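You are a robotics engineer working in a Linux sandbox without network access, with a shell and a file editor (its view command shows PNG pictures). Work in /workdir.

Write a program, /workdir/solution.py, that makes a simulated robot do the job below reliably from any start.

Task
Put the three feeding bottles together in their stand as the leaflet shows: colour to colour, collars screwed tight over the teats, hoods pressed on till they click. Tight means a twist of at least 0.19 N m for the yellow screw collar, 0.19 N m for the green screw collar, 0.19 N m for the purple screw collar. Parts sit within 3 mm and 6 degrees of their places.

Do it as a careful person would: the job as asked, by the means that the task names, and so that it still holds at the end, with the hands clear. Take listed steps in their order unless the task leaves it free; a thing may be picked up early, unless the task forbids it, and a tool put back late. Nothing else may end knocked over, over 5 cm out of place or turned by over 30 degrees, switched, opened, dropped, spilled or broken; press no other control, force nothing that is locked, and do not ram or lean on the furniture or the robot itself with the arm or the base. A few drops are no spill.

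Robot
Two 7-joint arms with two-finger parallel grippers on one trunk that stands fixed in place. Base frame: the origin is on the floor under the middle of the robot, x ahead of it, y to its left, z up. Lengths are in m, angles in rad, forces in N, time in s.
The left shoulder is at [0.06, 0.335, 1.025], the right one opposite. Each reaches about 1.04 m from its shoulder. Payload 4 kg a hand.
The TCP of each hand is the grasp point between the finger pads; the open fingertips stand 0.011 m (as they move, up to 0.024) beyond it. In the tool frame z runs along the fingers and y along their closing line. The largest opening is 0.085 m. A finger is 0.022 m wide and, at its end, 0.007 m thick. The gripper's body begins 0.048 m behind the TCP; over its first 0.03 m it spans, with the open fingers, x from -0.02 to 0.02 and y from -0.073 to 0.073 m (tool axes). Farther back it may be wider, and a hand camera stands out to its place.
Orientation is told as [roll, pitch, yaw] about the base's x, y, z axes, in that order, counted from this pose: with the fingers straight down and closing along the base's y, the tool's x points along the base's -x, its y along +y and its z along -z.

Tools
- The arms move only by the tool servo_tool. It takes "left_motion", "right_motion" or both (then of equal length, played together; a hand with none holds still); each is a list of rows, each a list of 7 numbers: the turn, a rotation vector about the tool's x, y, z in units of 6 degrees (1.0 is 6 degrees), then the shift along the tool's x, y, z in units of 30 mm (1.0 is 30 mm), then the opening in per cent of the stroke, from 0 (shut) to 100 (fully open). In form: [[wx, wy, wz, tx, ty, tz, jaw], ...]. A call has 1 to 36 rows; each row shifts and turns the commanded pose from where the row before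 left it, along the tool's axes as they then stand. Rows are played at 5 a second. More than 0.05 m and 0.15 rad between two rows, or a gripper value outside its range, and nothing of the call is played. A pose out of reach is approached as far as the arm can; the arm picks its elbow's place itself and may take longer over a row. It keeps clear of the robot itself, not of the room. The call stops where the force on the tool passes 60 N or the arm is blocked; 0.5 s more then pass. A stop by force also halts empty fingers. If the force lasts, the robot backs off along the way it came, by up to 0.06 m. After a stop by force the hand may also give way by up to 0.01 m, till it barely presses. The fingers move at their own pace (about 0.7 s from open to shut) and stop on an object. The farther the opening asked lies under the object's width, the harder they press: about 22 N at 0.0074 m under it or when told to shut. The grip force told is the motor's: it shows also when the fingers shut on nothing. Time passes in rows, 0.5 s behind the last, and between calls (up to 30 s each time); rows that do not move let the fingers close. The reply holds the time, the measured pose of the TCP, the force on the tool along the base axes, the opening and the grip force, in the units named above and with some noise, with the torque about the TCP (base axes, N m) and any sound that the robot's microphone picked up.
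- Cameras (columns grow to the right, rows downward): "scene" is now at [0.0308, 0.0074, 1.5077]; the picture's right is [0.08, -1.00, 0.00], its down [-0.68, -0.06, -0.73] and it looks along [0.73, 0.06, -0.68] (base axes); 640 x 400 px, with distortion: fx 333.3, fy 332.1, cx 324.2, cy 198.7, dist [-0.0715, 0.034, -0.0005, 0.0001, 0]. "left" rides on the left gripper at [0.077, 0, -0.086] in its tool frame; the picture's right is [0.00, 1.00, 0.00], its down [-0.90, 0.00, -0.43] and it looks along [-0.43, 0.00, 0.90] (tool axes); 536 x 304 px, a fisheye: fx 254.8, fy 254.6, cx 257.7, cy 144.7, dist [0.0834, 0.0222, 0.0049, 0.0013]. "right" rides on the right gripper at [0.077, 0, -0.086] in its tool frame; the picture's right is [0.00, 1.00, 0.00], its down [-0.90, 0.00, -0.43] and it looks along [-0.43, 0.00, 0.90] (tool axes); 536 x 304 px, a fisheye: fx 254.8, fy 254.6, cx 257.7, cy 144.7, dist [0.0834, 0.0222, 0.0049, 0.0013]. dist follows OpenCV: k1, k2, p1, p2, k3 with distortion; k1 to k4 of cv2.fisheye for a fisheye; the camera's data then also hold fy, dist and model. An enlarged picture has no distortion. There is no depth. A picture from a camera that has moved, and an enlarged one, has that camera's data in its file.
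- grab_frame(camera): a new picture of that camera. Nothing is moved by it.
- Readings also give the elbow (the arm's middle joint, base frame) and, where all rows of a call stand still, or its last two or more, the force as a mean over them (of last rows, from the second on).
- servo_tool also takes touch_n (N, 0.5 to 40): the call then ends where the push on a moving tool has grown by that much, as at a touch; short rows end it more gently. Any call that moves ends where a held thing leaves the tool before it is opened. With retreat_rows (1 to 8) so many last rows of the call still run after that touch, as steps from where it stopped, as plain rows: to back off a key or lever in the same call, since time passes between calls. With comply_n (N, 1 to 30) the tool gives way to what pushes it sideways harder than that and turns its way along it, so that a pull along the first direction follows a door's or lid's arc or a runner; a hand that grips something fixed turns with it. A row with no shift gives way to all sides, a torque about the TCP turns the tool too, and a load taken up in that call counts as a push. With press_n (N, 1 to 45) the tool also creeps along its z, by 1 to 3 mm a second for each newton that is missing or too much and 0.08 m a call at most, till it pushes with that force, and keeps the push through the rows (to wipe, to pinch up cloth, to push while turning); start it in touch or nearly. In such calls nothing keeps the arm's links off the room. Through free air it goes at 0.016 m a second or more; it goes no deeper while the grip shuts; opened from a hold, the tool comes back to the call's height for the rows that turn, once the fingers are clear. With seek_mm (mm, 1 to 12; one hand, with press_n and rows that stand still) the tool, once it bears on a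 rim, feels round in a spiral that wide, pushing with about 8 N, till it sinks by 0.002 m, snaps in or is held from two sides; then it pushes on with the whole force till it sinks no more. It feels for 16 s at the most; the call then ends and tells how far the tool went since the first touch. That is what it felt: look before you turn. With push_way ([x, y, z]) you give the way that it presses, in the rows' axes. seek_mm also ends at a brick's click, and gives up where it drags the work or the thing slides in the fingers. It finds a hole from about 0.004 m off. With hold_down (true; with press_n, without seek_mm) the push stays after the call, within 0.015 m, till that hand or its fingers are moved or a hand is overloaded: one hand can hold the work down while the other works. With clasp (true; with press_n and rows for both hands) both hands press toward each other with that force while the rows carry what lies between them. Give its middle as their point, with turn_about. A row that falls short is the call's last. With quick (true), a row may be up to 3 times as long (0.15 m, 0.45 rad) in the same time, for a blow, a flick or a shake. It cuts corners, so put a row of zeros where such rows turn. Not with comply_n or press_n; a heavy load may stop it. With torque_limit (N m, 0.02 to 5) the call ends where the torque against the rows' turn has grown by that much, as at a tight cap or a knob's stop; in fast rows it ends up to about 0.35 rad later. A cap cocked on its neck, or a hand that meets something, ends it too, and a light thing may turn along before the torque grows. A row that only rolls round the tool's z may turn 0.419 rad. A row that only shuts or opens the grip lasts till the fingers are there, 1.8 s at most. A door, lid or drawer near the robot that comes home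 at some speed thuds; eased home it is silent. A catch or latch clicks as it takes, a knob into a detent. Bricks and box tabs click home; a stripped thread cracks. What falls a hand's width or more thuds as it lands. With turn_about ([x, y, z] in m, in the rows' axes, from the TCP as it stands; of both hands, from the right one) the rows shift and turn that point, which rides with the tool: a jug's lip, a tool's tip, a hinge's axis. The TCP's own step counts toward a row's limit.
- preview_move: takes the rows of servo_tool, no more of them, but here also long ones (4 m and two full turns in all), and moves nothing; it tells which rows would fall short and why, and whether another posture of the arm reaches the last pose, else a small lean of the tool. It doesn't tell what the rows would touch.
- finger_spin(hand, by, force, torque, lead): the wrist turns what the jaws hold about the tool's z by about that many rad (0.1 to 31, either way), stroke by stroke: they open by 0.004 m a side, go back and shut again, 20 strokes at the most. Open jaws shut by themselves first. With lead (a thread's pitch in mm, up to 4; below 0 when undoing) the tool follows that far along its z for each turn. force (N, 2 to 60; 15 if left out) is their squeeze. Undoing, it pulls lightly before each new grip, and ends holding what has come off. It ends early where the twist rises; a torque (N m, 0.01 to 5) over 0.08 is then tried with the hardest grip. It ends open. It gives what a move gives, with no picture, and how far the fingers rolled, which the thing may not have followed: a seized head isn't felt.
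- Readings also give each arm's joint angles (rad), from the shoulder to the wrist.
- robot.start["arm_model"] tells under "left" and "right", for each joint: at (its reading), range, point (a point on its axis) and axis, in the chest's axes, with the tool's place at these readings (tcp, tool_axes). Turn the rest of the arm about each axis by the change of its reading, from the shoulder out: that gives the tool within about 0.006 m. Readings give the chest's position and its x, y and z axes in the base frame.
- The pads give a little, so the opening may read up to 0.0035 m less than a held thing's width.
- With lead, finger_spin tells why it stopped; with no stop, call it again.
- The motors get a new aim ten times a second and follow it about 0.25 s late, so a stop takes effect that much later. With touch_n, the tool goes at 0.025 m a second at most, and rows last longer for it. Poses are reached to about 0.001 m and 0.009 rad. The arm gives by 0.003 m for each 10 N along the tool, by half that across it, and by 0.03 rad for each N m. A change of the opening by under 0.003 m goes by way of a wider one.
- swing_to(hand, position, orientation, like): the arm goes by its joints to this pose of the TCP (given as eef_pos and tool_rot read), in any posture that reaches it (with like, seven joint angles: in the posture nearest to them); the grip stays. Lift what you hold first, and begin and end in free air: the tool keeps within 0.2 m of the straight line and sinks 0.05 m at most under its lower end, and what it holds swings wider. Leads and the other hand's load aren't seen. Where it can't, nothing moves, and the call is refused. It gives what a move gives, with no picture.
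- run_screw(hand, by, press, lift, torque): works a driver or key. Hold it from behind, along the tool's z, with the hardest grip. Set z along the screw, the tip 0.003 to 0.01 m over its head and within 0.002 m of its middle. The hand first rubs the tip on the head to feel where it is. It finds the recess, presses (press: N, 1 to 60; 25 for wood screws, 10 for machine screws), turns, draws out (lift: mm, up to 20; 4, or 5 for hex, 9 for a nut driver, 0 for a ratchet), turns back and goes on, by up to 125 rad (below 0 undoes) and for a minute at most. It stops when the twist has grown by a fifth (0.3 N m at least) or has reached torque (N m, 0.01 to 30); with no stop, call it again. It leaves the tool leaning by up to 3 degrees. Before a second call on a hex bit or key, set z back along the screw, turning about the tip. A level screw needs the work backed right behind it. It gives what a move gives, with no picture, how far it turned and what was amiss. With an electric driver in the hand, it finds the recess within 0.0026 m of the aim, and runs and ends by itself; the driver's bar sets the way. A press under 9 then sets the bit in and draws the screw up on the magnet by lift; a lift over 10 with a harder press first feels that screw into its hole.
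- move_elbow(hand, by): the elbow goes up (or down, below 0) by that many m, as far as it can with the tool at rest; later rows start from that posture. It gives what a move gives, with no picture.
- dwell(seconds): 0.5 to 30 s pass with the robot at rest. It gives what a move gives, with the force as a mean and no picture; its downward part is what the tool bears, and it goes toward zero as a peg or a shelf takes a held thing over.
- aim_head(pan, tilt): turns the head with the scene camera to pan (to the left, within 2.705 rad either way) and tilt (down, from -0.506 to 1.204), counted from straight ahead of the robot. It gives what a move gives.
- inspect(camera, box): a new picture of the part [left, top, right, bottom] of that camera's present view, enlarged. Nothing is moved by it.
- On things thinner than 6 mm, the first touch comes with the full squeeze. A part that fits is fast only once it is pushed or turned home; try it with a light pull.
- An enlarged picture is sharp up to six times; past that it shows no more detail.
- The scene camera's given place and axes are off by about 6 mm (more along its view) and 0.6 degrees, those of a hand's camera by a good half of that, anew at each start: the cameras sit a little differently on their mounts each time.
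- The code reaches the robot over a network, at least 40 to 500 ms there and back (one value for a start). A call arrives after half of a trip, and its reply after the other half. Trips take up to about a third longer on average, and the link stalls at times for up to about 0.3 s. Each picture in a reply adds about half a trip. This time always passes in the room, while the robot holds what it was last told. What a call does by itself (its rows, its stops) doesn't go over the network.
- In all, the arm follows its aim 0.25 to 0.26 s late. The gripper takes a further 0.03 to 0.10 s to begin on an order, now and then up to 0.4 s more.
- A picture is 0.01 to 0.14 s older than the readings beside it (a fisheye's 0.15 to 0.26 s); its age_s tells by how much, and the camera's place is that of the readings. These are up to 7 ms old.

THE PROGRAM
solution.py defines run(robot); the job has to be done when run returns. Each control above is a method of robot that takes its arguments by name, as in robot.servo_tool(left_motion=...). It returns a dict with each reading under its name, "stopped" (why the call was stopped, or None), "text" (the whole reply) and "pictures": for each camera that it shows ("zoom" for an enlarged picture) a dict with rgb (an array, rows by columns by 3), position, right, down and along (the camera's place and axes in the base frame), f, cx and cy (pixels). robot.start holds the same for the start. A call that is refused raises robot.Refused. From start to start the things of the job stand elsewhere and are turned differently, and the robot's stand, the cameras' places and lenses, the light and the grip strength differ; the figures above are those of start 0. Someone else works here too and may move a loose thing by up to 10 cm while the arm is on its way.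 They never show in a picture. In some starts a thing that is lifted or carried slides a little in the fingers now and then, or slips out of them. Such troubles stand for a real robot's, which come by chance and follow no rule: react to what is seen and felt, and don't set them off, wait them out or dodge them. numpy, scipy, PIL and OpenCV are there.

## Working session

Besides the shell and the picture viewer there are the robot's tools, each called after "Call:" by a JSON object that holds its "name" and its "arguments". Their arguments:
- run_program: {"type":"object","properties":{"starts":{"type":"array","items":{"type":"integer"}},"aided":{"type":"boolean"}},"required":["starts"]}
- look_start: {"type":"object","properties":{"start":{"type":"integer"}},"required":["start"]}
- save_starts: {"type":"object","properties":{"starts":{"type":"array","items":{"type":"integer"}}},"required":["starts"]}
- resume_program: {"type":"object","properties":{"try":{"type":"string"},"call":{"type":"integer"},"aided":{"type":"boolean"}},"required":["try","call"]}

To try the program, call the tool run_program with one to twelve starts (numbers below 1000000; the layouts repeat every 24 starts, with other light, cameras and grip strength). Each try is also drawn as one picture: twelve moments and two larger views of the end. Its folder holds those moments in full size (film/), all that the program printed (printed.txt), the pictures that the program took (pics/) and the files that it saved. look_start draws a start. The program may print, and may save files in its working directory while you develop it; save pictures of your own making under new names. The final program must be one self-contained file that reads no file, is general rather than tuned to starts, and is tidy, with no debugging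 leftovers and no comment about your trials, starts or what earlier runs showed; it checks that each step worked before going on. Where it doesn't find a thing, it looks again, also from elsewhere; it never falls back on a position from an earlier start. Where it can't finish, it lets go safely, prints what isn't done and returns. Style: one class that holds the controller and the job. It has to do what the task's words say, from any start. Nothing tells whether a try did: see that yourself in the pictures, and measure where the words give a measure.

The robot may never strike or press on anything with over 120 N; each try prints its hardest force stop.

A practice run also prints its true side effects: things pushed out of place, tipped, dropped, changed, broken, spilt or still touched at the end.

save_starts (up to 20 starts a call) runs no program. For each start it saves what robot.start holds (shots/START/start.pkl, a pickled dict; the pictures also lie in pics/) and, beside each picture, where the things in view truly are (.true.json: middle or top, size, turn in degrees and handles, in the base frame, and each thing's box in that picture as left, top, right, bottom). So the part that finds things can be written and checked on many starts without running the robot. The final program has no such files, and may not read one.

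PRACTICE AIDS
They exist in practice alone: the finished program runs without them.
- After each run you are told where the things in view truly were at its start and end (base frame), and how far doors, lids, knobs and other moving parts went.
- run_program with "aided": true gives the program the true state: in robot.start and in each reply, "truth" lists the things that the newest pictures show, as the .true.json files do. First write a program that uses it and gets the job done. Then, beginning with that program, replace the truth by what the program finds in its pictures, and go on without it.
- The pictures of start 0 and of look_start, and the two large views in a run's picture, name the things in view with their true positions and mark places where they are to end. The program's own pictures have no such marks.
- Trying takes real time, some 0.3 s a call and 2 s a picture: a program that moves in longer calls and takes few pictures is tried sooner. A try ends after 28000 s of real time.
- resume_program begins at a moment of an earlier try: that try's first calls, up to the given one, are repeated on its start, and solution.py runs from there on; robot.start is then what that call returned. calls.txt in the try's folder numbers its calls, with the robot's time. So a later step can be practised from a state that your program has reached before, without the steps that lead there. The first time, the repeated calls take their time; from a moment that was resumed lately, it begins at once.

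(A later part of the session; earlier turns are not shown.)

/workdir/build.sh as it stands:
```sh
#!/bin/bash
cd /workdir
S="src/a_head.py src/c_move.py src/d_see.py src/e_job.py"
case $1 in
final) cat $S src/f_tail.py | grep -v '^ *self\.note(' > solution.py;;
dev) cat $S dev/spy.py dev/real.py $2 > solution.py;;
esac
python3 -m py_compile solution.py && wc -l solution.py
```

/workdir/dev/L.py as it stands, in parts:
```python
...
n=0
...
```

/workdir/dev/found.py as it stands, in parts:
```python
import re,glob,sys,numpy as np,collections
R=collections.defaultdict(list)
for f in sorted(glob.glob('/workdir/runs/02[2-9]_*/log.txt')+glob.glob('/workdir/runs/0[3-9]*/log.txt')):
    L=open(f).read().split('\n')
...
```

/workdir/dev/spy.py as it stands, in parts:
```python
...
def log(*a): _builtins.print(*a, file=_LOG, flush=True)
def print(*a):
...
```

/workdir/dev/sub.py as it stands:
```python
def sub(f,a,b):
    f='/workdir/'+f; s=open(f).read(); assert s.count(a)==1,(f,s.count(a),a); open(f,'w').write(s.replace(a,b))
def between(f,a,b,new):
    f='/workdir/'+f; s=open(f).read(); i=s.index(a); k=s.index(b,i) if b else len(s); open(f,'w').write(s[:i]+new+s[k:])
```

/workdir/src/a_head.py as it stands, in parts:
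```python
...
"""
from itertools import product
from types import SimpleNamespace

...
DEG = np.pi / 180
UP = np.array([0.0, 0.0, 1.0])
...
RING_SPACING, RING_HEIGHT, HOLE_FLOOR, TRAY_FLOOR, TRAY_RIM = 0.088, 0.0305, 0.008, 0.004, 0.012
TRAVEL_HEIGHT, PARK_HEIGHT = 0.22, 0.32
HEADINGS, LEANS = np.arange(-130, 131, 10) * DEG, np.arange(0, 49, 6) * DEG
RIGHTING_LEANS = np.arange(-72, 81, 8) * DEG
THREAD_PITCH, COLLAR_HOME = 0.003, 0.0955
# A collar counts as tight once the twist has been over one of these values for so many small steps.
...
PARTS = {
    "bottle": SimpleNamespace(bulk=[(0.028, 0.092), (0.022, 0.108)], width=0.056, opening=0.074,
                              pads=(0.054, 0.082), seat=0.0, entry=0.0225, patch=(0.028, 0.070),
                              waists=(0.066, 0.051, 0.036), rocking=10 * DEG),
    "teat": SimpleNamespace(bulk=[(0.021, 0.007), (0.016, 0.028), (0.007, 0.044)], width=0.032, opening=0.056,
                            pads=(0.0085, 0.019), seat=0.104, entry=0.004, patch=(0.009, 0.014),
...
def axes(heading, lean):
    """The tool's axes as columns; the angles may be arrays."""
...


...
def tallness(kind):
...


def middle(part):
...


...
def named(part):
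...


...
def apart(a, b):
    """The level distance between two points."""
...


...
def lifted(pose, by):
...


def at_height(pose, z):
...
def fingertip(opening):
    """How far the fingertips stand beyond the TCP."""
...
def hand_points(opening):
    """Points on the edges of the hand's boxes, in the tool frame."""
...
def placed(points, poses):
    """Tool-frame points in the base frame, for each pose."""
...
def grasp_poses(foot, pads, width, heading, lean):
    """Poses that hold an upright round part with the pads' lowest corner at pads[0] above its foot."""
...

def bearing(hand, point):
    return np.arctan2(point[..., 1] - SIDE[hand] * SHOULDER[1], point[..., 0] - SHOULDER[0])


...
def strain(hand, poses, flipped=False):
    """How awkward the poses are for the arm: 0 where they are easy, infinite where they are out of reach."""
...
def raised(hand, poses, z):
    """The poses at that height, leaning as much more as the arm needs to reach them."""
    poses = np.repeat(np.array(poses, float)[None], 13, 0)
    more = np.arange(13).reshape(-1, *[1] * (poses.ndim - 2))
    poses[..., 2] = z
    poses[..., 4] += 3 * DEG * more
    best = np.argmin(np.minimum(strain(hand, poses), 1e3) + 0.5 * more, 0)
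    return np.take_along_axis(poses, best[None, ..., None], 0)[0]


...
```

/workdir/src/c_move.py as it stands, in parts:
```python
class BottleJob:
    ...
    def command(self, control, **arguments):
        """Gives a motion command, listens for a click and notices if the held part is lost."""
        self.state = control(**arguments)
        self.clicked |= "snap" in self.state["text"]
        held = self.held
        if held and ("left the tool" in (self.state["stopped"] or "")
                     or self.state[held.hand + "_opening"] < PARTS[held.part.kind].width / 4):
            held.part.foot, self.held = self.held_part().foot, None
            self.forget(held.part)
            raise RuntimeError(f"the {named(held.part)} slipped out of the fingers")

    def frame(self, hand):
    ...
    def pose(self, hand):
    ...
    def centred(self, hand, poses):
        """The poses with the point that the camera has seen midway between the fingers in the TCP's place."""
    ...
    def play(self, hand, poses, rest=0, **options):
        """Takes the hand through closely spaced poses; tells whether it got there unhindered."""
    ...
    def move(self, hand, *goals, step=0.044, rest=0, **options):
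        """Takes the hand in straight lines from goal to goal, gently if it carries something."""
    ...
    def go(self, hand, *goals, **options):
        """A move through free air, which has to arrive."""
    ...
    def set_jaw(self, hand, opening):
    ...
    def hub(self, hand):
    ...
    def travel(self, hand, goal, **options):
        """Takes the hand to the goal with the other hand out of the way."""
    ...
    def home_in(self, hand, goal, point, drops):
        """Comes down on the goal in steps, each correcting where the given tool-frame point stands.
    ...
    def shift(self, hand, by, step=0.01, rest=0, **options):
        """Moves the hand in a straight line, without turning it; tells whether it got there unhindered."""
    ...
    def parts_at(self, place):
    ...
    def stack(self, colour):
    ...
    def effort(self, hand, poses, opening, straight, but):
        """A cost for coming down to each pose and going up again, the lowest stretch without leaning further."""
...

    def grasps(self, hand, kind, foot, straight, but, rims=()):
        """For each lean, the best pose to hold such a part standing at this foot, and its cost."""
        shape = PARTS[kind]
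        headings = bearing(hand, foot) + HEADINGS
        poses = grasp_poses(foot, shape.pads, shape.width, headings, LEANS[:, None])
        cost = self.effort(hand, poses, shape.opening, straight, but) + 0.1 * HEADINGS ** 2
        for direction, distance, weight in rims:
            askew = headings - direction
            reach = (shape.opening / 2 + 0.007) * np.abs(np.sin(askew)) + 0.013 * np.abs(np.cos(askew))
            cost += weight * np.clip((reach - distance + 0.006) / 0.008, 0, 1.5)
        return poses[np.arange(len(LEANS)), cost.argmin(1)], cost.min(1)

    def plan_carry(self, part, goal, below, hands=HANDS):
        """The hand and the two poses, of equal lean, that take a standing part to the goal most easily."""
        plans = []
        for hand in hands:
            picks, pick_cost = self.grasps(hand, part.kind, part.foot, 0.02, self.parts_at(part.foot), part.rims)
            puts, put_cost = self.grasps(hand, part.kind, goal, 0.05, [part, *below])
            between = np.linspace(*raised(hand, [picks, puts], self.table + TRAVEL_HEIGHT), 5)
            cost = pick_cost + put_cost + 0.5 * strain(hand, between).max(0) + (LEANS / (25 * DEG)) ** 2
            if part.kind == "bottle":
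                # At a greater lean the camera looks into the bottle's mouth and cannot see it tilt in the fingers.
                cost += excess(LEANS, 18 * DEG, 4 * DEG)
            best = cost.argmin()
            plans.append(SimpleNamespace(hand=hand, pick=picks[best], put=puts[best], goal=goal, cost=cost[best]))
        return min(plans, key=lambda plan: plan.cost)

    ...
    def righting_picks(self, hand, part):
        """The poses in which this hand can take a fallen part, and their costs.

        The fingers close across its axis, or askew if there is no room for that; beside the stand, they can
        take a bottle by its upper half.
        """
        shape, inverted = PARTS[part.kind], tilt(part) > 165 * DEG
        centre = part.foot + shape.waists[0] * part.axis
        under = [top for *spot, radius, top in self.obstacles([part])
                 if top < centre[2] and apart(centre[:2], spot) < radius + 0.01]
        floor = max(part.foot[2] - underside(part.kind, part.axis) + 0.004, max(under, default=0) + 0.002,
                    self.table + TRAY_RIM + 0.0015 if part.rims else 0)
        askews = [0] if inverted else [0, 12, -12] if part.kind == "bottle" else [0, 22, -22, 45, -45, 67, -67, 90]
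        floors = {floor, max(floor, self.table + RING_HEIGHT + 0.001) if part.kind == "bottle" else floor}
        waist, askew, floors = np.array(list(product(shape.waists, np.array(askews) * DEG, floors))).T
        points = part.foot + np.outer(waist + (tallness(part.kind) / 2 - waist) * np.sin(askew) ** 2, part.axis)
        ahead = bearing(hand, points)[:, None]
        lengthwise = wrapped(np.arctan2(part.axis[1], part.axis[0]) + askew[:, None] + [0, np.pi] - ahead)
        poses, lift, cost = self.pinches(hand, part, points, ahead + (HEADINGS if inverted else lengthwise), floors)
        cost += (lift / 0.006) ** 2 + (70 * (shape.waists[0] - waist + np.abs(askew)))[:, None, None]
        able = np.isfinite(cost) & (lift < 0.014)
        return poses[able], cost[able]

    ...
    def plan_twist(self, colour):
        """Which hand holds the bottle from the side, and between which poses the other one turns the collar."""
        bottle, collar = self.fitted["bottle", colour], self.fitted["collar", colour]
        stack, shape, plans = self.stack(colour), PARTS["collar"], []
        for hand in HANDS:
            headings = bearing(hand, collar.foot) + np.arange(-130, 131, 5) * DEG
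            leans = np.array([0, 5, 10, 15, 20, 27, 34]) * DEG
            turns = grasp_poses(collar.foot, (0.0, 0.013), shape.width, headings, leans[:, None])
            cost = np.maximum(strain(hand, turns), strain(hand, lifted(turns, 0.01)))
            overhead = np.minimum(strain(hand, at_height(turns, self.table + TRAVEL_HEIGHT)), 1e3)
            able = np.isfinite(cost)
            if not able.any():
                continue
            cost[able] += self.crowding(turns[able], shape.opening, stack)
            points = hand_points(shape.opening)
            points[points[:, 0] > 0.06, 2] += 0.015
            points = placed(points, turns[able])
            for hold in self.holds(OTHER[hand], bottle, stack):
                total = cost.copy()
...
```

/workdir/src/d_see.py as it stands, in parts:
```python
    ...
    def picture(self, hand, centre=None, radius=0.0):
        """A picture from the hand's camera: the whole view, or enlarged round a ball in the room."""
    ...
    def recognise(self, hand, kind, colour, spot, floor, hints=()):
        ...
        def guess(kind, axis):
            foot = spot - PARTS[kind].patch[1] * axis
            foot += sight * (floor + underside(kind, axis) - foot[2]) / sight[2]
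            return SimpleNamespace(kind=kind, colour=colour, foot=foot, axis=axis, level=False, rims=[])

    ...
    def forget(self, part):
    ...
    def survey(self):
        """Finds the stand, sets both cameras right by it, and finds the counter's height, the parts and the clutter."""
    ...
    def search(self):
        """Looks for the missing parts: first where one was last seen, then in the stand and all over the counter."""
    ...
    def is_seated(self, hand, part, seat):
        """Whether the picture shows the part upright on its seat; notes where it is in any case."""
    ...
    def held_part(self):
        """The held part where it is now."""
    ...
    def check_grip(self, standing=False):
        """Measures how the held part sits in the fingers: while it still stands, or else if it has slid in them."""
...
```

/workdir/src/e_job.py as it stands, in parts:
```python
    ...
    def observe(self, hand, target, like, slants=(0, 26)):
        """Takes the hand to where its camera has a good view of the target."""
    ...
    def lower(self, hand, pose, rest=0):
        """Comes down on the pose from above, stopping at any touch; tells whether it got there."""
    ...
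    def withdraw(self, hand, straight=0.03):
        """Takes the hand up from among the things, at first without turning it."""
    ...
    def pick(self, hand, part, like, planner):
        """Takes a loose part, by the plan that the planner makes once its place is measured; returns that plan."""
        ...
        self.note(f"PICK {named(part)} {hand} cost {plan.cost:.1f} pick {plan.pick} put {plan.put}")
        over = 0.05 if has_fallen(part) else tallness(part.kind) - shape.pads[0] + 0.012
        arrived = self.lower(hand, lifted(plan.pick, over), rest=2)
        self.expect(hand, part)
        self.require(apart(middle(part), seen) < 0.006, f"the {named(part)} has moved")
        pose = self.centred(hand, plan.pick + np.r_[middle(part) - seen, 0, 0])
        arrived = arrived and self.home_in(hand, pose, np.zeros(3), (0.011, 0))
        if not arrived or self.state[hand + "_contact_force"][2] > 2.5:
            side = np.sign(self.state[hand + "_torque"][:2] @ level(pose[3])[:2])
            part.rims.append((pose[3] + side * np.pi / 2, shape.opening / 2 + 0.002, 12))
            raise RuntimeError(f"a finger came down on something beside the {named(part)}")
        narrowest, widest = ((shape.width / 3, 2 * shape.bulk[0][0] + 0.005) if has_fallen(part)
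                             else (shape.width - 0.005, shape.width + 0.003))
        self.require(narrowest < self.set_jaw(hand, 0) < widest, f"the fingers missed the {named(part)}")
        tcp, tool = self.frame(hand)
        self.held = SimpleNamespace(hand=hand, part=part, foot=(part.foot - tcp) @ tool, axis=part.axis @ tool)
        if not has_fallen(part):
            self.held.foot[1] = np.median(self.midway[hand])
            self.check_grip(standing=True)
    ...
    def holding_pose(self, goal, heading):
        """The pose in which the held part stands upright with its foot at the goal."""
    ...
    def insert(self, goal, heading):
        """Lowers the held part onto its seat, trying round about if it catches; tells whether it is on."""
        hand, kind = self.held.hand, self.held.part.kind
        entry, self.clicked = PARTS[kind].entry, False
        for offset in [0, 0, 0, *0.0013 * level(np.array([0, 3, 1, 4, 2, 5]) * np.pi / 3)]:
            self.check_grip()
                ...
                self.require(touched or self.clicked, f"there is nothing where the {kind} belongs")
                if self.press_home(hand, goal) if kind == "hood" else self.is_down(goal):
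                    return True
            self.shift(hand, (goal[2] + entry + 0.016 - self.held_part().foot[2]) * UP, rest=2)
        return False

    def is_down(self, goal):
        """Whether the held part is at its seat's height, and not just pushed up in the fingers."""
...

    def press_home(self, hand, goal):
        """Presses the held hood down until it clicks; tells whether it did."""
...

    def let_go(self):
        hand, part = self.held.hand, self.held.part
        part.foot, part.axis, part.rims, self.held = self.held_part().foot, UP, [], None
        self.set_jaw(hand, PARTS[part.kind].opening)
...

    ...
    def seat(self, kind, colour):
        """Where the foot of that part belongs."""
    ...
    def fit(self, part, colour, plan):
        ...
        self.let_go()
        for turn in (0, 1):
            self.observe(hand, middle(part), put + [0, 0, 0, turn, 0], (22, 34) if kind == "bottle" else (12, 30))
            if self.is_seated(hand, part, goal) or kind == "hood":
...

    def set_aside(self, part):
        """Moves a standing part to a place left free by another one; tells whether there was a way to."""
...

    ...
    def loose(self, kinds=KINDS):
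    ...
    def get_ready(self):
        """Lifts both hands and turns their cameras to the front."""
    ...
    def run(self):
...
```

```bash
cd /workdir && python3 - <<'E'
import glob,re
rows=[]
for f in sorted(glob.glob('runs/0[23]*/log.txt')):
    L=open(f).read().split('\n')
    for i,l in enumerate(L):
        if 'INSERT hood' in l:
            seq=[]; j=i-1
            while j<len(L) and (j==i-1 or j==i or L[j].startswith('#')) and len(seq)<9:
                if L[j].startswith('#') and 'servo' in L[j]:
                    m=re.search(r'\[([-\d.]+), ([-\d.]+), ([-\d.]+)\] h([-\d.]+) l([-\d.]+) r[-\d.]+ F \[([-\d.]+), ([-\d.]+), ([-\d.]+)\].* o ([\d.]+) g ([\d.]+)',L[j])
                    seq.append((float(m[3]),float(m[8]),'S' if 'snap' in L[j] else 'P' if 'pop' in L[j] else '',float(m[5]),float(m[10])))
                    if float(m[9])>.06: break
                j+=1
            gap=re.search(r'gap \[([^\]]*)\]',l)[1].split()
            rows.append((f.split('/')[1],gap,seq))
import collections
print(len(rows))
for r in rows[-45:]:
    z0=r[2][0][0]
    print(r[0],r[1],'l%.0f g%.0f'%(r[2][0][3],r[2][0][4]),' '.join(f'{(z-z0)*1e3:.1f}/{F:.0f}{s}' for z,F,s,_,_ in r[2]))
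E
```

```text
107
028_start23 ['0.4', '-0.0', '2.0'] l22 g34 0.0/0 -0.1/2 -0.5/6 -0.6/6 -0.6/7 -0.7/9 -0.8/11 11.5/-1
028_start23 ['0.4', '-0.5', '1.9'] l22 g34 0.0/0 -0.1/3 -0.2/5 -0.3/6 -0.3/7 -0.5/11 -0.8/11 9.2/0
028_start23 ['-1.0', '0.3', '2.34'] l22 g34 0.0/1 -0.2/2 -0.5/5 -0.9/5 -1.1/9 -1.1/9 -1.3/11 11.2/-0
028_start23 ['1.4', '1.5', '1.8'] l22 g34 0.0/1 -0.1/2 -0.2/3 -0.3/5 -0.4/6 -1.1/8S -1.5/-0
028_start23 ['0.2', '-0.1', '0.5'] l24 g34 0.0/-0S 0.6/1
028_start23 ['0.67', '-0.4', '0.8'] l17 g35 0.0/1S 0.0/1
028_start24 ['0.1', '-0.0', '1.6'] l5 g34 0.0/-1S 0.7/0
028_start24 ['-0.2', '-0.0', '1.2'] l28 g34 0.0/0S 1.0/-0
028_start24 ['0.8', '0.1', '1.5'] l18 g34 0.0/-1S 0.7/-0
028_start30 ['0.2', '0.0', '1.4'] l24 g25 0.0/1S 0.1/0
028_start30 ['0.3', '-0.1', '1.1'] l29 g25 0.0/-1S 0.3/-1
028_start30 ['-0.2', '-0.4', '1.4'] l12 g24 0.0/-0S -0.1/1
028_start8 ['0.0', '0.4', '0.8'] l18 g30 0.0/0S -0.1/0
028_start8 ['0.4', '0.5', '1.7'] l30 g30 0.0/1S 0.1/1
028_start8 ['0.3', '0.2', '1.4'] l18 g31 0.0/-0S 0.0/-1
030_start11 ['0.0', '0.0', '1.2'] l30 g43 0.0/-0S 1.4/0
030_start11 ['-0.2', '0.3', '1.2'] l24 g43 0.0/-1S -0.1/-0
030_start11 ['-0.5', '-0.1', '1.5'] l12 g43 0.0/-1S 0.1/-1
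030_start19 ['0.2', '-0.3', '1.5'] l29 g29 0.0/0S 0.0/-0
030_start19 ['-0.1', '-0.87', '0.6'] l18 g29 0.0/-0S 1.3/0
030_start19 ['-0.0', '-0.0', '0.4'] l30 g28 0.0/-0S 0.5/-0
030_start28 ['0.3', '0.8', '1.9'] l29 g28 0.0/-0S 0.0/0
030_start28 ['0.1', '0.8', '1.1'] l28 g28 0.0/1S -0.1/-1
030_start28 ['0.34', '0.3', '1.8'] l24 g28 0.0/-1S 0.0/0
030_start31 ['0.5', '0.8', '3.3'] l7 g44 0.0/1 -0.3/3 -0.4/5 -0.5/6 -2.0/7S -1.9/0
030_start31 ['0.6', '0.6', '2.2'] l24 g43 0.0/0 -0.1/2 -0.2/4 -0.5/7 -0.9/8 -0.9/10 -1.2/12S -1.4/0P
030_start31 ['0.2', '0.3', '1.1'] l11 g44 0.0/-0S 0.3/0
030_start32 ['0.0', '1.0', '1.0'] l17 g44 0.0/0S 0.1/-1
030_start32 ['0.1', '0.1', '0.6'] l27 g45 0.0/-0S 0.0/-0
030_start32 ['-0.0', '0.2', '0.9'] l11 g44 0.0/0S 0.2/-0
030_start34 ['0.7', '0.1', '1.6'] l30 g36 0.0/-1S 0.9/0
030_start34 ['-0.0', '0.6', '1.9'] l18 g36 0.0/-0S 0.1/0
030_start34 ['-0.3', '0.1', '1.5'] l36 g36 0.0/1S -0.1/-1
030_start36 ['1.1', '0.5', '1.0'] l30 g34 0.0/-0S 0.1/0
030_start36 ['0.5', '0.5', '6.7'] l17 g33 0.0/0 -2.5/-1 -4.2/-1 -4.6/1 -5.3/3S -7.5/1
030_start36 ['-0.2', '-0.2', '1.1'] l24 g34 0.0/1S 0.4/-1
030_start37 ['-0.3', '-0.2', '1.7'] l24 g31 0.0/-1S 0.6/-0
030_start37 ['-1.0', '-1.6', '1.7'] l30 g31 0.0/0S -0.2/0
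030_start37 ['1.2', '-0.3', '1.4'] l11 g31 0.0/-0S 0.0/0
030_start46 ['-0.7', '0.5', '0.3'] l6 g22 0.0/-0S 1.1/-0
030_start46 ['-0.8', '-0.0', '1.3'] l18 g22 0.0/-0S 0.1/0
030_start48 ['0.0', '-1.4', '7.8'] l6 g34 0.0/0 -2.4/2 -4.7/1 -5.9/3S -7.7/-1
030_start48 ['0.2', '0.5', '1.2'] l30 g34 0.0/-0S 0.0/-0
030_start48 ['1.6', '-0.2', '8.3'] l18 g34 0.0/0 -0.1/3 -0.2/3 -0.5/5 -0.6/8 -0.7/9 -0.9/10 4.9/-0
030_start48 ['0.5', '1.4', '1.5'] l18 g34 0.0/-0S 0.1/1
```

```bash
cd /workdir && grep -n "TIGHTEN" runs/030_start46/log.txt | cut -c1-200; sed -n 704,722p runs/030_start46/log.txt | sed -E 's/ F \[[^]]*\] T \[[^]]*\]//' | cut -c1-260; grep -h "heard" runs/0[23]*/log.txt | grep -o "'heard[^']*'" | sort | uniq -c
```

```text
529:NOTE TIGHTEN yellow left cost 5.0 headings [ 33.9461 -66.0539] entry -56 lean 0
596:NOTE TIGHTEN green left cost 7.4 headings [ 45.5071 -54.4929] entry 41 lean 0
659:NOTE TIGHTEN purple left cost 4.6 headings [ 67.7705 -32.2295] entry 63 lean 0
NOTE stroke 5 twist 0.21
#501 [1120.1|1397] servo l n=3 [0.6116, 0.0508, 1.0241] h38.5 l0.0 r0.0 o 0.0557 g 21.5 q [0.47, 0.81, 0.01, 0.7, -0.01, 1.63, -1.14]   
NOTE stroke 5 twist 0.27
#502 [1121.4|1399] servo l n=3 [0.6116, 0.051, 1.024] h35.3 l-0.1 r0.0 o 0.0557 g 21.8 q [0.47, 0.81, -0.0, 0.7, 0.0, 1.63, -1.08]   
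NOTE stroke 5 twist 0.27
#503 [1122.7|1401] servo l n=3 [0.6114, 0.0511, 1.024] h32.4 l-0.1 r0.1 o 0.0557 g 21.8 q [0.46, 0.81, -0.01, 0.71, 0.01, 1.62, -1.03]   
NOTE stroke 5 twist 0.32
#504 [1123.9|1403] servo l n=3 [0.6112, 0.051, 1.0239] h29.6 l0.2 r-0.0 o 0.0557 g 21.6 q [0.46, 0.8, -0.02, 0.71, 0.02, 1.62, -0.99]   
NOTE stroke 5 twist 0.32
#505 [1125.4|1404] servo l n=1 [0.6108, 0.0509, 1.0236] h29.6 l0.2 r-0.1 o 0.0679 g 0.2 q [0.46, 0.81, -0.02, 0.71, 0.02, 1.62, -0.99]   
#506 [1127.1|1406] servo l n=5 [0.6108, 0.053, 1.0205] h62.1 l0.1 r-0.1 o 0.0679 g 0.1 q [0.5, 0.8, 0.09, 0.73, -0.06, 1.62, -1.52]   
#507 [1128.6|1408] servo l n=4 [0.611, 0.053, 1.0509] h62.1 l0.2 r-0.1 o 0.0679 g 0.0 q [0.49, 0.81, 0.09, 0.61, -0.07, 1.72, -1.52]   
#508 [1130.1|1410] servo l n=3 [0.6099, 0.0524, 1.1137] h62.0 l0.2 r0.3 o 0.0679 g 0.1 q [0.48, 0.92, 0.1, 0.18, -0.08, 2.04, -1.54]   ['left hand out of reach, approached as far as the arm can: row 3 (row 3: joint 6 at its end (1 is at the shoulder); short by
#509 [1131.0|1411] servo l n=18 [0.6091, 0.0535, 1.1155] h62.0 l0.2 r0.2 o 0.0679 g 0.1 q [0.48, 0.92, 0.1, 0.17, -0.08, 2.05, -1.54]   ['left hand out of reach, approached as far as the arm can: row 1 (row 1: joint 6 at its end (1 is at the shoulder); short b
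PRINT Trouble: the left hand did not get where it was sent.
#510 [1133.8|1414] servo l n=9 [0.4789, 0.3308, 1.1998] h0.3 l5.1 r0.1 o 0.0679 g 0.0 q [-0.19, 0.22, -0.26, 1.13, 0.06, 1.71, -0.05]   
#511 [1135.3|1416] swing l n=0 [0.4801, 0.33, 1.2002] h0.1 l4.9 r-0.1 o 0.0679 g 0.1 q [-0.03, 0.21, -0.04, 1.13, 0.01, 1.72, -0.01] {'position': [0.48, 0.33, 1.2], 'orientation': [0.0, 0.087, 3.142], 'like': [0.013, 0.208, -0.0, 1.132, 0.001, 1.714, -0.013]} 
#512 [1136.4|1417] servo r n=1 [0.6041, 0.0478, 0.972] h23.6 l78.1 r-0.2 o 0.0683 g 0.1 q [0.65, 0.74, -0.15, 2.12, -0.41, -1.14, 0.21]   
#513 [1137.8|1417] servo r n=4 [0.6047, 0.0474, 1.0024] h23.4 l78.1 r-0.2 o 0.0683 g 0.1 q [0.65, 0.66, -0.15, 2.11, -0.43, -1.06, 0.24]   
      1 'heard: pop'
     96 'heard: snap'
     36 'heard: thud'
      2 'heard: thud, thud'
      1 'heard: thud, thud, thud, thud'
```

```bash
cd /workdir && ls runs/034_start2 runs/034_start2/film | head -40; python3 dev/L.py 034_start2 60 200 ft | tail -62 | cut -c1-170
```

```text
runs/034_start2:
calls.txt
film
film.png
log.txt
pics
printed.txt
solution.py
truth.jsonl

runs/034_start2/film:
00_0s.png
01_14s.png
02_35s.png
03_49s.png
04_60s.png
05_76s.png
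06_102s.png
07_116s.png
08_135s.png
09_154s.png
10_183s.png
11_193s.png
#81 inspect {camera: left box: [176 122 339 285]}
NOTE GRIP collar FIRST still [-.3 .4 -.1] .31 slid [ .3 .5 -.8] turned [ .1 -.0 .0] .51 | ERR [-1. -.2 1.1] tilt 0
#82 [153.9] r n=20 [.4911 -.1866 1.122] h79.9 l30.0 r-.1 F [-.4 .0 .7] T [-.02 -.01 -.01] o .0 g 29.5
#83 [161.6] r n=11 [.492 -.1857 .9453] h79.9 l30.0 r-.1 F [-.7 -.5 -1.2] T [.02 .0 -.01] o .0 g 29.5 {touch_n: 4}
#84 [164.0] r n=13 [.4913 -.1861 .9313] h79.9 l30.0 r-.1 F [.5 -.7 1.3] T [.01 -.01 .01] o .0 g 29.8 {touch_n: 3} stopped in row 9 (right hand): the force on the tool cha
#85 grab_frame {camera: right}
#86 [165.3] r n=3 [.4914 -.186 .9312] h79.9 l30.1 r.0 F [-1.9 .2 7.7] T [.04 .1 .0] o .0 g 30.2
#87 [166.4] r n=3 [.4914 -.1859 .9311] h80.0 l30.1 r.1 F [-3.2 -2.3 16.4] T [-.01 .15 .03] o .0 g 29.5
#88 [167.6] r n=3 [.4914 -.1859 .931] h79.9 l30.2 r.1 F [-3.5 -2.8 22.9] T [.05 .19 .07] o .0 g 30.0
#89 [169.0] l n=4 [.4819 -.1089 .9297] h-49.9 l23.8 r.1 F [1.4 -.5 -3.9] T [.13 -.04 .02] o .0559 g 36.4
other F [-3.4 -2.3 21.8] [.4915 -.1859 .931]
#90 [170.3] l n=4 [.4818 -.1088 .9298] h-49.8 l23.7 r.1 F [3.9 -.5 -9.2] T [-.03 -.07 .06] o .0559 g 36.7
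other F [-3.2 -2.7 22.8] [.4915 -.1858 .931]
#91 [171.7] l n=4 [.4816 -.1087 .9299] h-49.8 l23.5 r.2 F [3.5 -.2 -12.1] T [-.02 -.06 -.01] o .0559 g 36.6
other F [-3.8 .2 22.3] [.4913 -.1856 .931]
#92 [173.1] l n=4 [.4809 -.1085 .93] h-49.7 l23.3 r.2 F [4.5 -2.8 -16.2] T [.01 -.01 .13] o .0559 g 36.6
other F [-4.5 .0 23.2] [.4909 -.1854 .931]
#93 [174.4] l n=4 [.481 -.1085 .9316] h-49.6 l23.0 r.0 F [3.8 -2.3 -18.0] T [.1 -.13 .12] o .0559 g 36.8
other F [-4.5 -.1 25.2] [.4907 -.1851 .932]
#94 [175.8] l n=4 [.4808 -.1078 .9331] h-49.7 l22.9 r.0 F [4.0 -2.6 -20.4] T [.13 -.1 .06] o .0559 g 35.9
other F [-5.1 .2 28.3] [.491 -.1846 .9329]
#95 [177.2] l n=4 [.4804 -.1076 .9352] h-49.9 l22.8 r.1 F [4.4 -3.0 -22.6] T [.12 -.12 .03] o .0559 g 37.0
other F [-5.9 1.5 30.2] [.4909 -.1845 .9341]
#96 [178.5] l n=4 [.4804 -.107 .9369] h-49.8 l22.7 r.1 F [4.3 -4.0 -23.8] T [.08 -.08 .02] o .0559 g 36.5
other F [-6.3 1.0 32.5] [.4908 -.1842 .9351]
#97 [179.9] l n=4 [.4799 -.1068 .939] h-49.9 l22.7 r.0 F [4.9 -3.8 -25.6] T [.07 -.14 -.04] o .0559 g 36.7
other F [-6.9 .3 35.0] [.4909 -.184 .9362]
#98 [181.2] l n=4 [.4801 -.1067 .9411] h-50.0 l22.6 r.0 F [5.4 -4.1 -27.5] T [.11 -.11 -.05] o .0559 g 36.9
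other F [-6.7 1.1 36.9] [.4909 -.1838 .9374]
#99 [182.6] l n=4 [.4796 -.1064 .9418] h-49.9 l22.5 r.1 F [7.0 -4.7 -27.8] T [.08 -.16 .04] o .0559 g 36.7
other F [-7.8 .6 39.2] [.4907 -.1837 .9377]
#100 [184.0] l n=4 [.4799 -.1065 .9427] h-50.0 l22.3 r.1 F [6.4 -4.2 -29.8] T [.12 -.16 -.03] o .0559 g 36.6
other F [-7.8 1.6 39.2] [.4908 -.1836 .9382]
#101 [185.3] l n=4 [.4799 -.1065 .943] h-50.0 l22.0 r.2 F [4.7 -4.2 -29.2] T [.11 -.19 -.02] o .0559 g 36.3
other F [-7.2 1.6 39.8] [.4908 -.1836 .9382]
#102 [186.7] l n=4 [.4792 -.1065 .9433] h-49.9 l21.8 r.3 F [7.0 -3.6 -27.7] T [.07 -.17 .02] o .0559 g 36.1
other F [-7.3 1.5 38.7] [.4904 -.1835 .938]
#103 grab_frame {camera: left}
#104 [187.9] l n=3 [.4781 -.1061 .9435] h-48.4 l21.8 r.0 F [4.1 -2.9 -28.2] T [.05 -.1 -.23] o .0559 g 36.0
other F [-6.3 2.0 38.4] [.4912 -.1832 .9381]
#105 [189.1] l n=3 [.4767 -.1068 .9435] h-46.4 l21.6 r-.1 F [1.3 -4.1 -27.5] T [.08 -.11 -.45] o .0559 g 36.0
other F [-4.4 1.6 36.8] [.4924 -.1835 .938]
#106 [190.3] l n=3 [.4773 -.1072 .9452] h-44.0 l21.6 r.2 F [-2.6 -.1 -26.2] T [.11 .04 -.49] o .0559 g 37.2
other F [-.4 3.3 37.4] [.4947 -.1839 .9383]
#107 [191.4] l n=3 [.4772 -.1073 .9465] h-42.1 l22.0 r.3 F [-2.8 -1.9 -26.8] T [.04 .1 -.54] o .056 g 36.8
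other F [.4 2.8 36.2] [.4949 -.184 .938]
#108 [192.8] l n=3 [.4846 -.1119 .9955] h-44.4 l25.6 r-.4 F [.8 .9 -.9] T [-.04 -.01 .0] o .0001 g 22.2 stopped in row 3 (left hand): the held thing left the tool; the co
PRINT Traceback (most recent call last):
 File "solution.py" line 1712 in run
 try: MAIN(job)
 ~~~~^^^^^
 File "solution.py" line 1740 in MAIN
 job.play(h,[np.r_[job.pose(h)[:3],base[3]+d*DEG,job.pose(h)[4]]],rest=2); log(other F job.state[right_contact_force] job.state[right_eef_pos])
 ~~~~~~~~^^^^^^^^^^^^^^^^^^^^^^^^^^^^^^^^^^^^^^^^^^^^^^^^^^^^^^^^^^^^^^^^
 File "solution.py" line 458 in play
 self.command(self.robot.servo_tool **{hand + "_motion": rows} **options)
 ~~~~~~~~~~~~^^^^^^^^^^^^^^^^^^^^^^^^^^^^^^^^^^^^^^^^^^^^^^^^^^^^^^^^^^^^^^
 File "solution.py" line 422 in command
 raise RuntimeError(f"the {named(held.part)} slipped out of the fingers")
RuntimeError: the green collar slipped out of the fingers

PRINT clock 192.8 troubles 0
```

```bash
cd /workdir && cat > /tmp/ed.py <<'E'
exec(open('/workdir/dev/sub.py').read())
# --- raised: may lean less as well
sub('src/a_head.py','''    """The poses at that height, leaning as much more as the arm needs to reach them."""
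    poses = np.repeat(np.array(poses, float)[None], 13, 0)
    more = np.arange(13).reshape(-1, *[1] * (poses.ndim - 2))
''','''    """The poses at that height, with the lean changed as much as the arm needs to reach them."""
    poses = np.repeat(np.array(poses, float)[None], 16, 0)
    more = np.arange(-3, 13).reshape(-1, *[1] * (poses.ndim - 2))
''')
sub('src/a_head.py','''1e3) + 0.5 * more, 0)''','''1e3) + np.maximum(0.5 * more, -2 * more), 0)''')
# --- blocked
sub('src/a_head.py','''def bearing(hand, point):''','''def hindrance(blocked, headings):
    """A cost for closing the fingers along a line on which they have come down on something before."""
    return sum(weight * np.cos(headings - heading) ** 2 for heading, weight in blocked)


def bearing(hand, point):''')
between('src/c_move.py','''    def grasps(self, hand''','''        return poses[np.arange(len(LEANS))''','''    def grasps(self, hand, kind, foot, straight, but, blocked=()):
        """For each lean, the best pose to hold such a part standing at this foot, and its cost."""
        shape = PARTS[kind]
        headings = bearing(hand, foot) + HEADINGS
        pads = np.maximum(shape.pads, OVER_RIM) if blocked else shape.pads
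        poses = grasp_poses(foot, pads, shape.width, headings, LEANS[:, None])
        cost = self.effort(hand, poses, shape.opening, straight, but) + 0.1 * HEADINGS ** 2 + hindrance(blocked, headings)
''')
sub('src/a_head.py','''TRAVEL_HEIGHT, PARK_HEIGHT = 0.22, 0.32
''','''TRAVEL_HEIGHT, PARK_HEIGHT = 0.22, 0.32
# The heights between which the pads hold a part that stands close to a tray's rim.
OVER_RIM = (0.0092, 0.014)
''')
sub('src/c_move.py','self.parts_at(part.foot), part.rims)','self.parts_at(part.foot), part.blocked)')
sub('src/c_move.py','0.0015 if part.rims else 0','0.0015 if part.blocked else 0')
sub('src/c_move.py','''        able = np.isfinite(cost) & (lift < 0.014)
''','''        cost += hindrance(part.blocked, poses[..., 3])
        able = np.isfinite(cost) & (lift < 0.014)
''')
sub('src/d_see.py','level=False, rims=[])','level=False, blocked=[])')
between('src/e_job.py','''            side = np.sign(self.state[hand + "_torque"]''','''            raise RuntimeError(f"a finger came''','''            lowest = placed(hand_points(shape.opening), self.pose(hand))[:, 2].min()
            part.blocked.append((pose[3], 12 if lowest < self.table + TRAY_RIM + 0.003 else 150))
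''')
sub('src/e_job.py','part.foot, part.axis, part.rims, self.held','part.foot, part.axis, part.blocked, self.held')
# --- click
sub('src/c_move.py','''        """Gives a motion command, listens for a click and notices if the held part is lost."""
        self.state = control(**arguments)
        self.clicked |= "snap" in self.state["text"]
''','''        """Gives a motion command, hears a hood click on or spring off, and notices if the held part is lost."""
        self.state = control(**arguments)
        for sound in re.findall(r"\\b(?:snap|pop)\\b", self.state["text"]):
            self.clicked = sound == "snap"
''')
sub('src/a_head.py','from itertools import product\n','import re\nfrom itertools import product\n')
sub('src/e_job.py','''                if self.press_home(hand, goal) if kind == "hood" else self.is_down(goal):
''','''                if self.ease_on(goal) if kind == "hood" else self.is_down(goal):
''')
between('src/e_job.py','''    def press_home(self''','''    def let_go(self''','''    def ease_on(self, goal):
        """Pushes the held hood lightly over the collar's edge; tells whether it is down to where it clicks."""
        for _ in range(4):
            if self.clicked or self.held_part().foot[2] < goal[2] + 0.0035:
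                return True
            self.shift(self.held.hand, -0.002 * UP, rest=1)
        return self.clicked or self.held_part().foot[2] < goal[2] + 0.0035

    def press_home(self, hand, hood, like):
        """Presses on top of a hood with the shut fingers."""
        edge = axes(*like[3:]) @ [-0.009, 0, fingertip(0)]
        self.set_jaw(hand, 0)
        self.travel(hand, self.centred(hand, np.r_[hood.foot + (tallness("hood") + 0.01) * UP - edge, like[3:]]))
        self.shift(hand, -0.025 * UP, step=0.0015, touch_n=15)
        self.withdraw(hand)
        self.set_jaw(hand, PARTS["hood"].opening)

    def is_fitted(self, hand, part, seat, like):
        """Whether a part that was let go shows on its seat; a hood is pressed till it clicks, and goes by that."""
        for turn in (0, 1):
            self.observe(hand, middle(part), like + [0, 0, 0, turn, 0], (22, 34) if part.kind == "bottle" else (12, 30))
            seated = self.is_seated(hand, part, seat)
            if part.kind == "hood" and not self.clicked:
                self.press_home(hand, part, like)
            if self.clicked if part.kind == "hood" else seated:
                return True
        return False

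''')
between('src/e_job.py','''        for turn in (0, 1):
            self.observe(hand, middle(part), put''','''    def set_aside''','''        if not self.is_fitted(hand, part, goal, put):
            self.forget(part)
            raise RuntimeError(f"the {named(part)} does not sit right")
        self.fitted[kind, colour], part.level = part, True

''')
E
python3 /tmp/ed.py
cat > dev/x2.py <<'E'
def jam(job):
    part=next(p for p in job.parts if named(p)=='green collar'); h='left'; goal=job.seat('collar','green')
    wd=job.withdraw; job.withdraw=lambda *a: None
    LEAN=JAMLEAN*DEG
    def planner():
        p=job.plan_carry(part,goal,[],[h]); p.pick=grasp_poses(part.foot,PARTS['collar'].pads,.056,-50*DEG,LEAN); return p
    job.pick(h,part,planner().pick,planner)
    o='right'; job.jaw[o]=0
    p=np.array([0.492,-0.195,0.904+0.024+.008,80*DEG,36*DEG])
    job.go(o, job.hub(o), raised(o,p,1.12)); job.lower(o, lifted(p,0.01)); job.shift(o,-0.025*UP,step=0.002,touch_n=3)
    job.play(o,[],rest=10,press_n=42,hold_down=True,push_way=(-UP@job.frame(o)[1]).tolist())
    base=job.pose(h); job.held=None
    for k in range(6):
        free=False
        for i in range(8):
            job.shift(h, 0.004*UP, step=0.001, rest=3); log('other F', job.state['right_contact_force'], job.state['right_eef_pos'])
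            if job.state['left_opening']<0.05 or job.state['stopped']: break
            if i>2 and job.state['left_contact_force'][2]>-2: free=True; break
        job.picture(h); log('TRUTH',[ (t['centre'],t.get('tilt')) for t in job.robot.truth if t['name'].startswith('green screw')])
        if free: break
        job.set_jaw(h,0.068); job.move(h,lifted(base,0.03),rest=2); job.picture(h); log('TRUTH',[ (t['centre'],t.get('tilt')) for t in job.robot.truth if t['name'].startswith('green screw')])
        job.move(h,base,step=0.01,touch_n=4); job.set_jaw(h,0)
    job.shift(h,0.05*UP,rest=3); job.picture(h)
def MAIN(job):
    global JAMLEAN
    job.get_ready(); job.sight_clutter=lambda hand: np.zeros((1,3)); job.survey()
    g=next(p for p in job.parts if named(p)=='green collar')
    if apart(g.foot,np.array([0.483,-0.111,0]))<0.01:
        JAMLEAN=12
        return jam(job)
    # one bottle only, the hood let go before it clicks
    job.to_do=lambda old=job.to_do: [s for s in old() if s[1]=='green']
    old=job.insert
    def insert(goal,heading):
        if job.held.part.kind!='hood': return old(goal,heading)
        job.clicked=False; job.check_grip(); pose=job.holding_pose(goal,heading)
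        return job.home_in(job.held.hand,pose,job.held.foot,(0.016,0.011,0.0045))
    job.insert=insert
    job.choose=lambda kind: min([(p,'green',job.plan_carry(p,job.seat(kind,'green'),job.stack('green'))) for p in job.loose([kind]) if p.colour in ('green',None)],key=lambda o:o[2].cost)
    job.run()
E
./build.sh dev dev/x2.py; python3 - <<'E'
import re
src=open('/workdir/src/a_head.py').read(); exec(src)
for h in (62,):
    p=np.array([0.611,0.053,1.05,h*DEG,0.]); print(raised('left',p,1.12), strain('left',raised('left',p,1.12)))
E
```

```text
1785 solution.py
[0.611      0.053      1.12       1.08210414 0.        ] inf
```

```bash
cd /workdir && cat > /tmp/ed.py <<'E'
exec(open('/workdir/dev/sub.py').read())
sub('src/a_head.py','''    """The poses at that height, with the lean changed as much as the arm needs to reach them."""
    poses = np.repeat(np.array(poses, float)[None], 16, 0)
    more = np.arange(-3, 13).reshape(-1, *[1] * (poses.ndim - 2))
''','''    """The poses at that height, leaning as much more as the arm needs to reach them."""
    poses = np.repeat(np.array(poses, float)[None], 13, 0)
    more = np.arange(13).reshape(-1, *[1] * (poses.ndim - 2))
''')
sub('src/a_head.py','''1e3) + np.maximum(0.5 * more, -2 * more), 0)''','''1e3) + 0.5 * more, 0)''')
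sub('src/c_move.py','''            overhead = np.minimum(strain(hand, at_height(turns, self.table + TRAVEL_HEIGHT)), 1e3)
''','''            above = raised(hand, turns, self.table + TRAVEL_HEIGHT)
            overhead = np.minimum(strain(hand, above), 1e3) + (above[..., 4] - turns[..., 4]) / (3 * DEG)
''')
E
python3 /tmp/ed.py; ./build.sh dev dev/x2.py
```

```text
1786 solution.py
```

Call:
{"name": "run_program", "arguments": {"starts": [2,26,31,23], "aided": true}}

```text
start 2: the program ran to its end; ended at 310 s after 165 calls; force stops 0; side effects: fb tops is still touched; fb green collar is still touched; picture: runs/035_start2/film.png
truly, at the start (base frame, m): bottle stand middle [0.56, 0.09, 0.915], turned -90.0 degrees; yellow feeding bottle middle [0.489, 0.577, 0.954], turned -85.0 degrees; wide teat middle [0.497, 0.37, 0.926], turned -5.0 degrees; green feeding bottle middle [0.475, 0.101, 0.954], turned 93.0 degrees; wide teat middle [0.644, 0.229, 0.922], turned -106.0 degrees; purple feeding bottle middle [0.602, 0.468, 0.958], turned -70.0 degrees; wide teat middle [0.498, 0.303, 0.926], turned 171.0 degrees; yellow screw collar middle [0.54, -0.298, 0.914], turned -70.0 degrees; yellow bottle hood middle [0.625, -0.11, 0.927], turned 105.0 degrees; green screw collar middle [0.483, -0.111, 0.915], turned 0.0 degrees; green bottle hood middle [0.618, -0.205, 0.927], turned -90.0 degrees; purple screw collar middle [0.53, -0.204, 0.914], turned -90.0 degrees; purple bottle hood middle [0.618, -0.291, 0.927], turned -90.0 degrees; bottle tray middle [0.558, 0.382, 0.906], turned -90.0 degrees; collar tray middle [0.574, -0.205, 0.906], turned -90.0 degrees; clear feeding bottle middle [0.745, 0.31, 0.975], turned -90.0 degrees
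truly, at the end (base frame, m): bottle stand middle [0.56, 0.09, 0.915], turned -90.0 degrees; yellow feeding bottle middle [0.489, 0.577, 0.954], turned -85.0 degrees; wide teat middle [0.497, 0.37, 0.926], turned -5.0 degrees; green feeding bottle middle [0.475, 0.101, 0.954], turned 93.0 degrees; wide teat middle [0.644, 0.229, 0.922], turned -106.0 degrees; purple feeding bottle middle [0.602, 0.468, 0.958], turned -70.0 degrees; wide teat middle [0.498, 0.303, 0.926], turned 171.0 degrees; yellow screw collar middle [0.544, -0.293, 0.914], turned -68.0 degrees; yellow bottle hood middle [0.619, -0.1, 0.927], turned 108.0 degrees; green screw collar middle [0.482, -0.113, 1.003], turned 4.0 degrees; green bottle hood middle [0.617, -0.195, 0.927], turned -87.0 degrees; purple screw collar middle [0.536, -0.2, 0.914], turned -88.0 degrees; purple bottle hood middle [0.62, -0.282, 0.927], turned -88.0 degrees; collar tray middle [0.575, -0.198, 0.906], turned -88.0 degrees; squeezed orange peel middle [0.735, -0.15, 0.913], turned -90.0 degrees; orange half middle [0.68, -0.438, 0.922], turned -90.0 degrees
truly, parts that move: formula water dispenser amount dial turns from 0 (shut) to 110 (open) degrees: 0 at the start, 0 to 0 on the way, 0 at the end; formula water dispenser start button slides from 0 (shut) to 3 (open) mm: -0 at the start, -0 to -0 on the way, -0 at the end; probe thermometer power button slides from 0 (shut) to 2 (open) mm: -0 at the start, -0 to -0 on the way, -0 at the end; steam steriliser lid turns from 0 (shut) to 88 (open) degrees: -0 at the start, -0 to -0 on the way, -0 at the end
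clock 309.8 troubles 0

start 26: the program ran to its end; ended at 308 s after 146 calls; force stops 0; side effects: fb tops is still touched; fb green collar is still touched; picture: runs/035_start26/film.png
truly, at the start (base frame, m): bottle stand middle [0.56, 0.09, 0.915], turned -90.0 degrees; yellow feeding bottle middle [0.489, 0.577, 0.954], turned -85.0 degrees; wide teat middle [0.497, 0.37, 0.926], turned -5.0 degrees; green feeding bottle middle [0.475, 0.101, 0.954], turned 93.0 degrees; wide teat middle [0.644, 0.229, 0.922], turned -106.0 degrees; purple feeding bottle middle [0.602, 0.468, 0.958], turned -70.0 degrees; wide teat middle [0.498, 0.303, 0.926], turned 171.0 degrees; yellow screw collar middle [0.54, -0.298, 0.914], turned -70.0 degrees; yellow bottle hood middle [0.625, -0.11, 0.927], turned 105.0 degrees; green screw collar middle [0.483, -0.111, 0.915], turned 0.0 degrees; green bottle hood middle [0.618, -0.205, 0.927], turned -90.0 degrees; purple screw collar middle [0.53, -0.204, 0.914], turned -90.0 degrees; purple bottle hood middle [0.618, -0.291, 0.927], turned -90.0 degrees; collar tray middle [0.574, -0.205, 0.906], turned -90.0 degrees; bottle tray middle [0.558, 0.382, 0.906], turned -90.0 degrees
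truly, at the end (base frame, m): bottle stand middle [0.56, 0.09, 0.915], turned -90.0 degrees; yellow feeding bottle middle [0.489, 0.577, 0.954], turned -85.0 degrees; wide teat middle [0.497, 0.37, 0.926], turned -5.0 degrees; green feeding bottle middle [0.475, 0.101, 0.954], turned 93.0 degrees; wide teat middle [0.644, 0.229, 0.922], turned -106.0 degrees; purple feeding bottle middle [0.602, 0.468, 0.958], turned -70.0 degrees; wide teat middle [0.498, 0.303, 0.926], turned 171.0 degrees; yellow screw collar middle [0.546, -0.29, 0.914], turned -66.0 degrees; yellow bottle hood middle [0.62, -0.096, 0.927], turned 109.0 degrees; green screw collar middle [0.479, -0.107, 0.985], turned 6.0 degrees; green bottle hood middle [0.618, -0.191, 0.927], turned -86.0 degrees; purple screw collar middle [0.535, -0.197, 0.914], turned -87.0 degrees; purple bottle hood middle [0.623, -0.277, 0.927], turned -86.0 degrees; collar tray middle [0.575, -0.192, 0.906], turned -86.0 degrees; squeezed orange peel middle [0.735, -0.15, 0.913], turned -90.0 degrees; orange half middle [0.68, -0.438, 0.922], turned -90.0 degrees
truly, parts that move: formula water dispenser amount dial turns from 0 (shut) to 110 (open) degrees: 0 at the start, 0 to 0 on the way, 0 at the end; formula water dispenser start button slides from 0 (shut) to 3 (open) mm: -0 at the start, -0 to -0 on the way, -0 at the end; probe thermometer power button slides from 0 (shut) to 2 (open) mm: -0 at the start, -0 to -0 on the way, -0 at the end; soda maker gas button slides from 0 (shut) to 6 (open) mm: -0 at the start, -0 to -0 on the way, -0 at the end; steam steriliser lid turns from 0 (shut) to 88 (open) degrees: -0 at the start, -0 to -0 on the way, -0 at the end
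clock 307.5 troubles 0

start 31: the program ran to its end; ended at 470 s after 229 calls; force stops 0; side effects: none; picture: runs/035_start31/film.png
truly, at the start (base frame, m): bottle stand middle [0.61, 0.04, 0.915], turned -90.0 degrees; yellow feeding bottle middle [0.652, 0.332, 0.958], turned -110.0 degrees; wide teat middle [0.543, 0.531, 0.922], turned 95.0 degrees; green feeding bottle middle [0.627, 0.236, 0.958], turned -4.0 degrees; wide teat middle [0.712, 0.102, 0.922], turned -169.0 degrees; purple feeding bottle middle [0.652, 0.418, 0.958], turned -70.0 degrees; wide teat middle [0.518, 0.141, 0.922], turned 156.0 degrees; yellow screw collar middle [0.555, -0.336, 0.914], turned -91.0 degrees; yellow bottle hood middle [0.506, 0.002, 0.923], turned -172.0 degrees; green screw collar middle [0.558, -0.164, 0.914], turned -91.0 degrees; green bottle hood middle [0.712, -0.026, 0.923], turned -8.0 degrees; purple screw collar middle [0.557, -0.25, 0.914], turned -91.0 degrees; purple bottle hood middle [0.64, -0.297, 0.927], turned 8.0 degrees; collar tray middle [0.601, -0.25, 0.906], turned -91.0 degrees; bottle tray middle [0.608, 0.332, 0.906], turned -90.0 degrees; squeezed orange peel middle [0.785, -0.2, 0.913], turned -90.0 degrees
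truly, at the end (base frame, m): bottle stand middle [0.61, 0.04, 0.915], turned -90.0 degrees; yellow feeding bottle middle [0.652, 0.332, 0.958], turned -110.0 degrees; wide teat middle [0.543, 0.531, 0.922], turned 95.0 degrees; green feeding bottle middle [0.611, 0.039, 0.962], turned -43.0 degrees; wide teat middle [0.712, 0.102, 0.922], turned -169.0 degrees; purple feeding bottle middle [0.652, 0.418, 0.958], turned -70.0 degrees; wide teat middle [0.611, 0.04, 1.034], turned 120.0 degrees; yellow screw collar middle [0.555, -0.336, 0.914], turned -91.0 degrees; yellow bottle hood middle [0.506, 0.002, 0.923], turned -172.0 degrees; green screw collar middle [0.611, 0.039, 1.014], turned 88.0 degrees; green bottle hood middle [0.611, 0.039, 1.04], turned -8.0 degrees; purple screw collar middle [0.557, -0.25, 0.914], turned -91.0 degrees; purple bottle hood middle [0.64, -0.297, 0.927], turned 8.0 degrees
truly, parts that move: formula water dispenser amount dial turns from 0 (shut) to 110 (open) degrees: 0 at the start, 0 to 0 on the way, 0 at the end; formula water dispenser start button slides from 0 (shut) to 3 (open) mm: -0 at the start, -0 to -0 on the way, -0 at the end; probe thermometer power button slides from 0 (shut) to 2 (open) mm: -0 at the start, -0 to -0 on the way, -0 at the end
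All three bottles are together: collars tight, hoods clicked on.
clock 469.7 troubles 0

start 23: the program ran to its end; ended at 492 s after 246 calls; force stops 0; side effects: none; picture: runs/035_start23/film.png
truly, at the start (base frame, m): bottle stand middle [0.666, 0.099, 0.915], turned -99.0 degrees; yellow feeding bottle middle [0.641, 0.33, 0.958], turned 79.0 degrees; wide teat middle [0.792, 0.456, 0.922], turned 5.0 degrees; green feeding bottle middle [0.557, 0.128, 0.954], turned -89.0 degrees; wide teat middle [0.545, 0.401, 0.926], turned 56.0 degrees; purple feeding bottle middle [0.652, 0.468, 0.958], turned -70.0 degrees; wide teat middle [0.565, 0.565, 0.922], turned 127.0 degrees; yellow screw collar middle [0.564, -0.288, 0.914], turned -90.0 degrees; yellow bottle hood middle [0.652, -0.116, 0.927], turned -90.0 degrees; green screw collar middle [0.564, -0.116, 0.914], turned -90.0 degrees; green bottle hood middle [0.732, -0.234, 0.923], turned -111.0 degrees; purple screw collar middle [0.522, 0.01, 0.91], turned 34.0 degrees; purple bottle hood middle [0.56, -0.194, 0.927], turned -4.0 degrees; collar tray middle [0.608, -0.202, 0.906], turned -90.0 degrees
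truly, at the end (base frame, m): bottle stand middle [0.666, 0.099, 0.915], turned -99.0 degrees; yellow feeding bottle middle [0.641, 0.33, 0.958], turned 79.0 degrees; wide teat middle [0.792, 0.456, 0.922], turned 5.0 degrees; green feeding bottle middle [0.666, 0.099, 0.962], turned -88.0 degrees; wide teat middle [0.666, 0.099, 1.034], turned 27.0 degrees; purple feeding bottle middle [0.652, 0.468, 0.958], turned -70.0 degrees; wide teat middle [0.565, 0.565, 0.922], turned 127.0 degrees; yellow screw collar middle [0.564, -0.288, 0.914], turned -90.0 degrees; yellow bottle hood middle [0.652, -0.116, 0.927], turned -90.0 degrees; green screw collar middle [0.666, 0.099, 1.014], turned 128.0 degrees; green bottle hood middle [0.666, 0.099, 1.04], turned -75.0 degrees; purple screw collar middle [0.522, 0.01, 0.91], turned 34.0 degrees; purple bottle hood middle [0.56, -0.194, 0.927], turned -4.0 degrees
truly, parts that move: formula water dispenser amount dial turns from 0 (shut) to 110 (open) degrees: 0 at the start, 0 to 0 on the way, 0 at the end; formula water dispenser start button slides from 0 (shut) to 3 (open) mm: -0 at the start, -0 to -0 on the way, -0 at the end; probe thermometer power button slides from 0 (shut) to 2 (open) mm: -0 at the start, -0 to -0 on the way, -0 at the end
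All three bottles are together: collars tight, hoods clicked on.
clock 492.4 troubles 0
```

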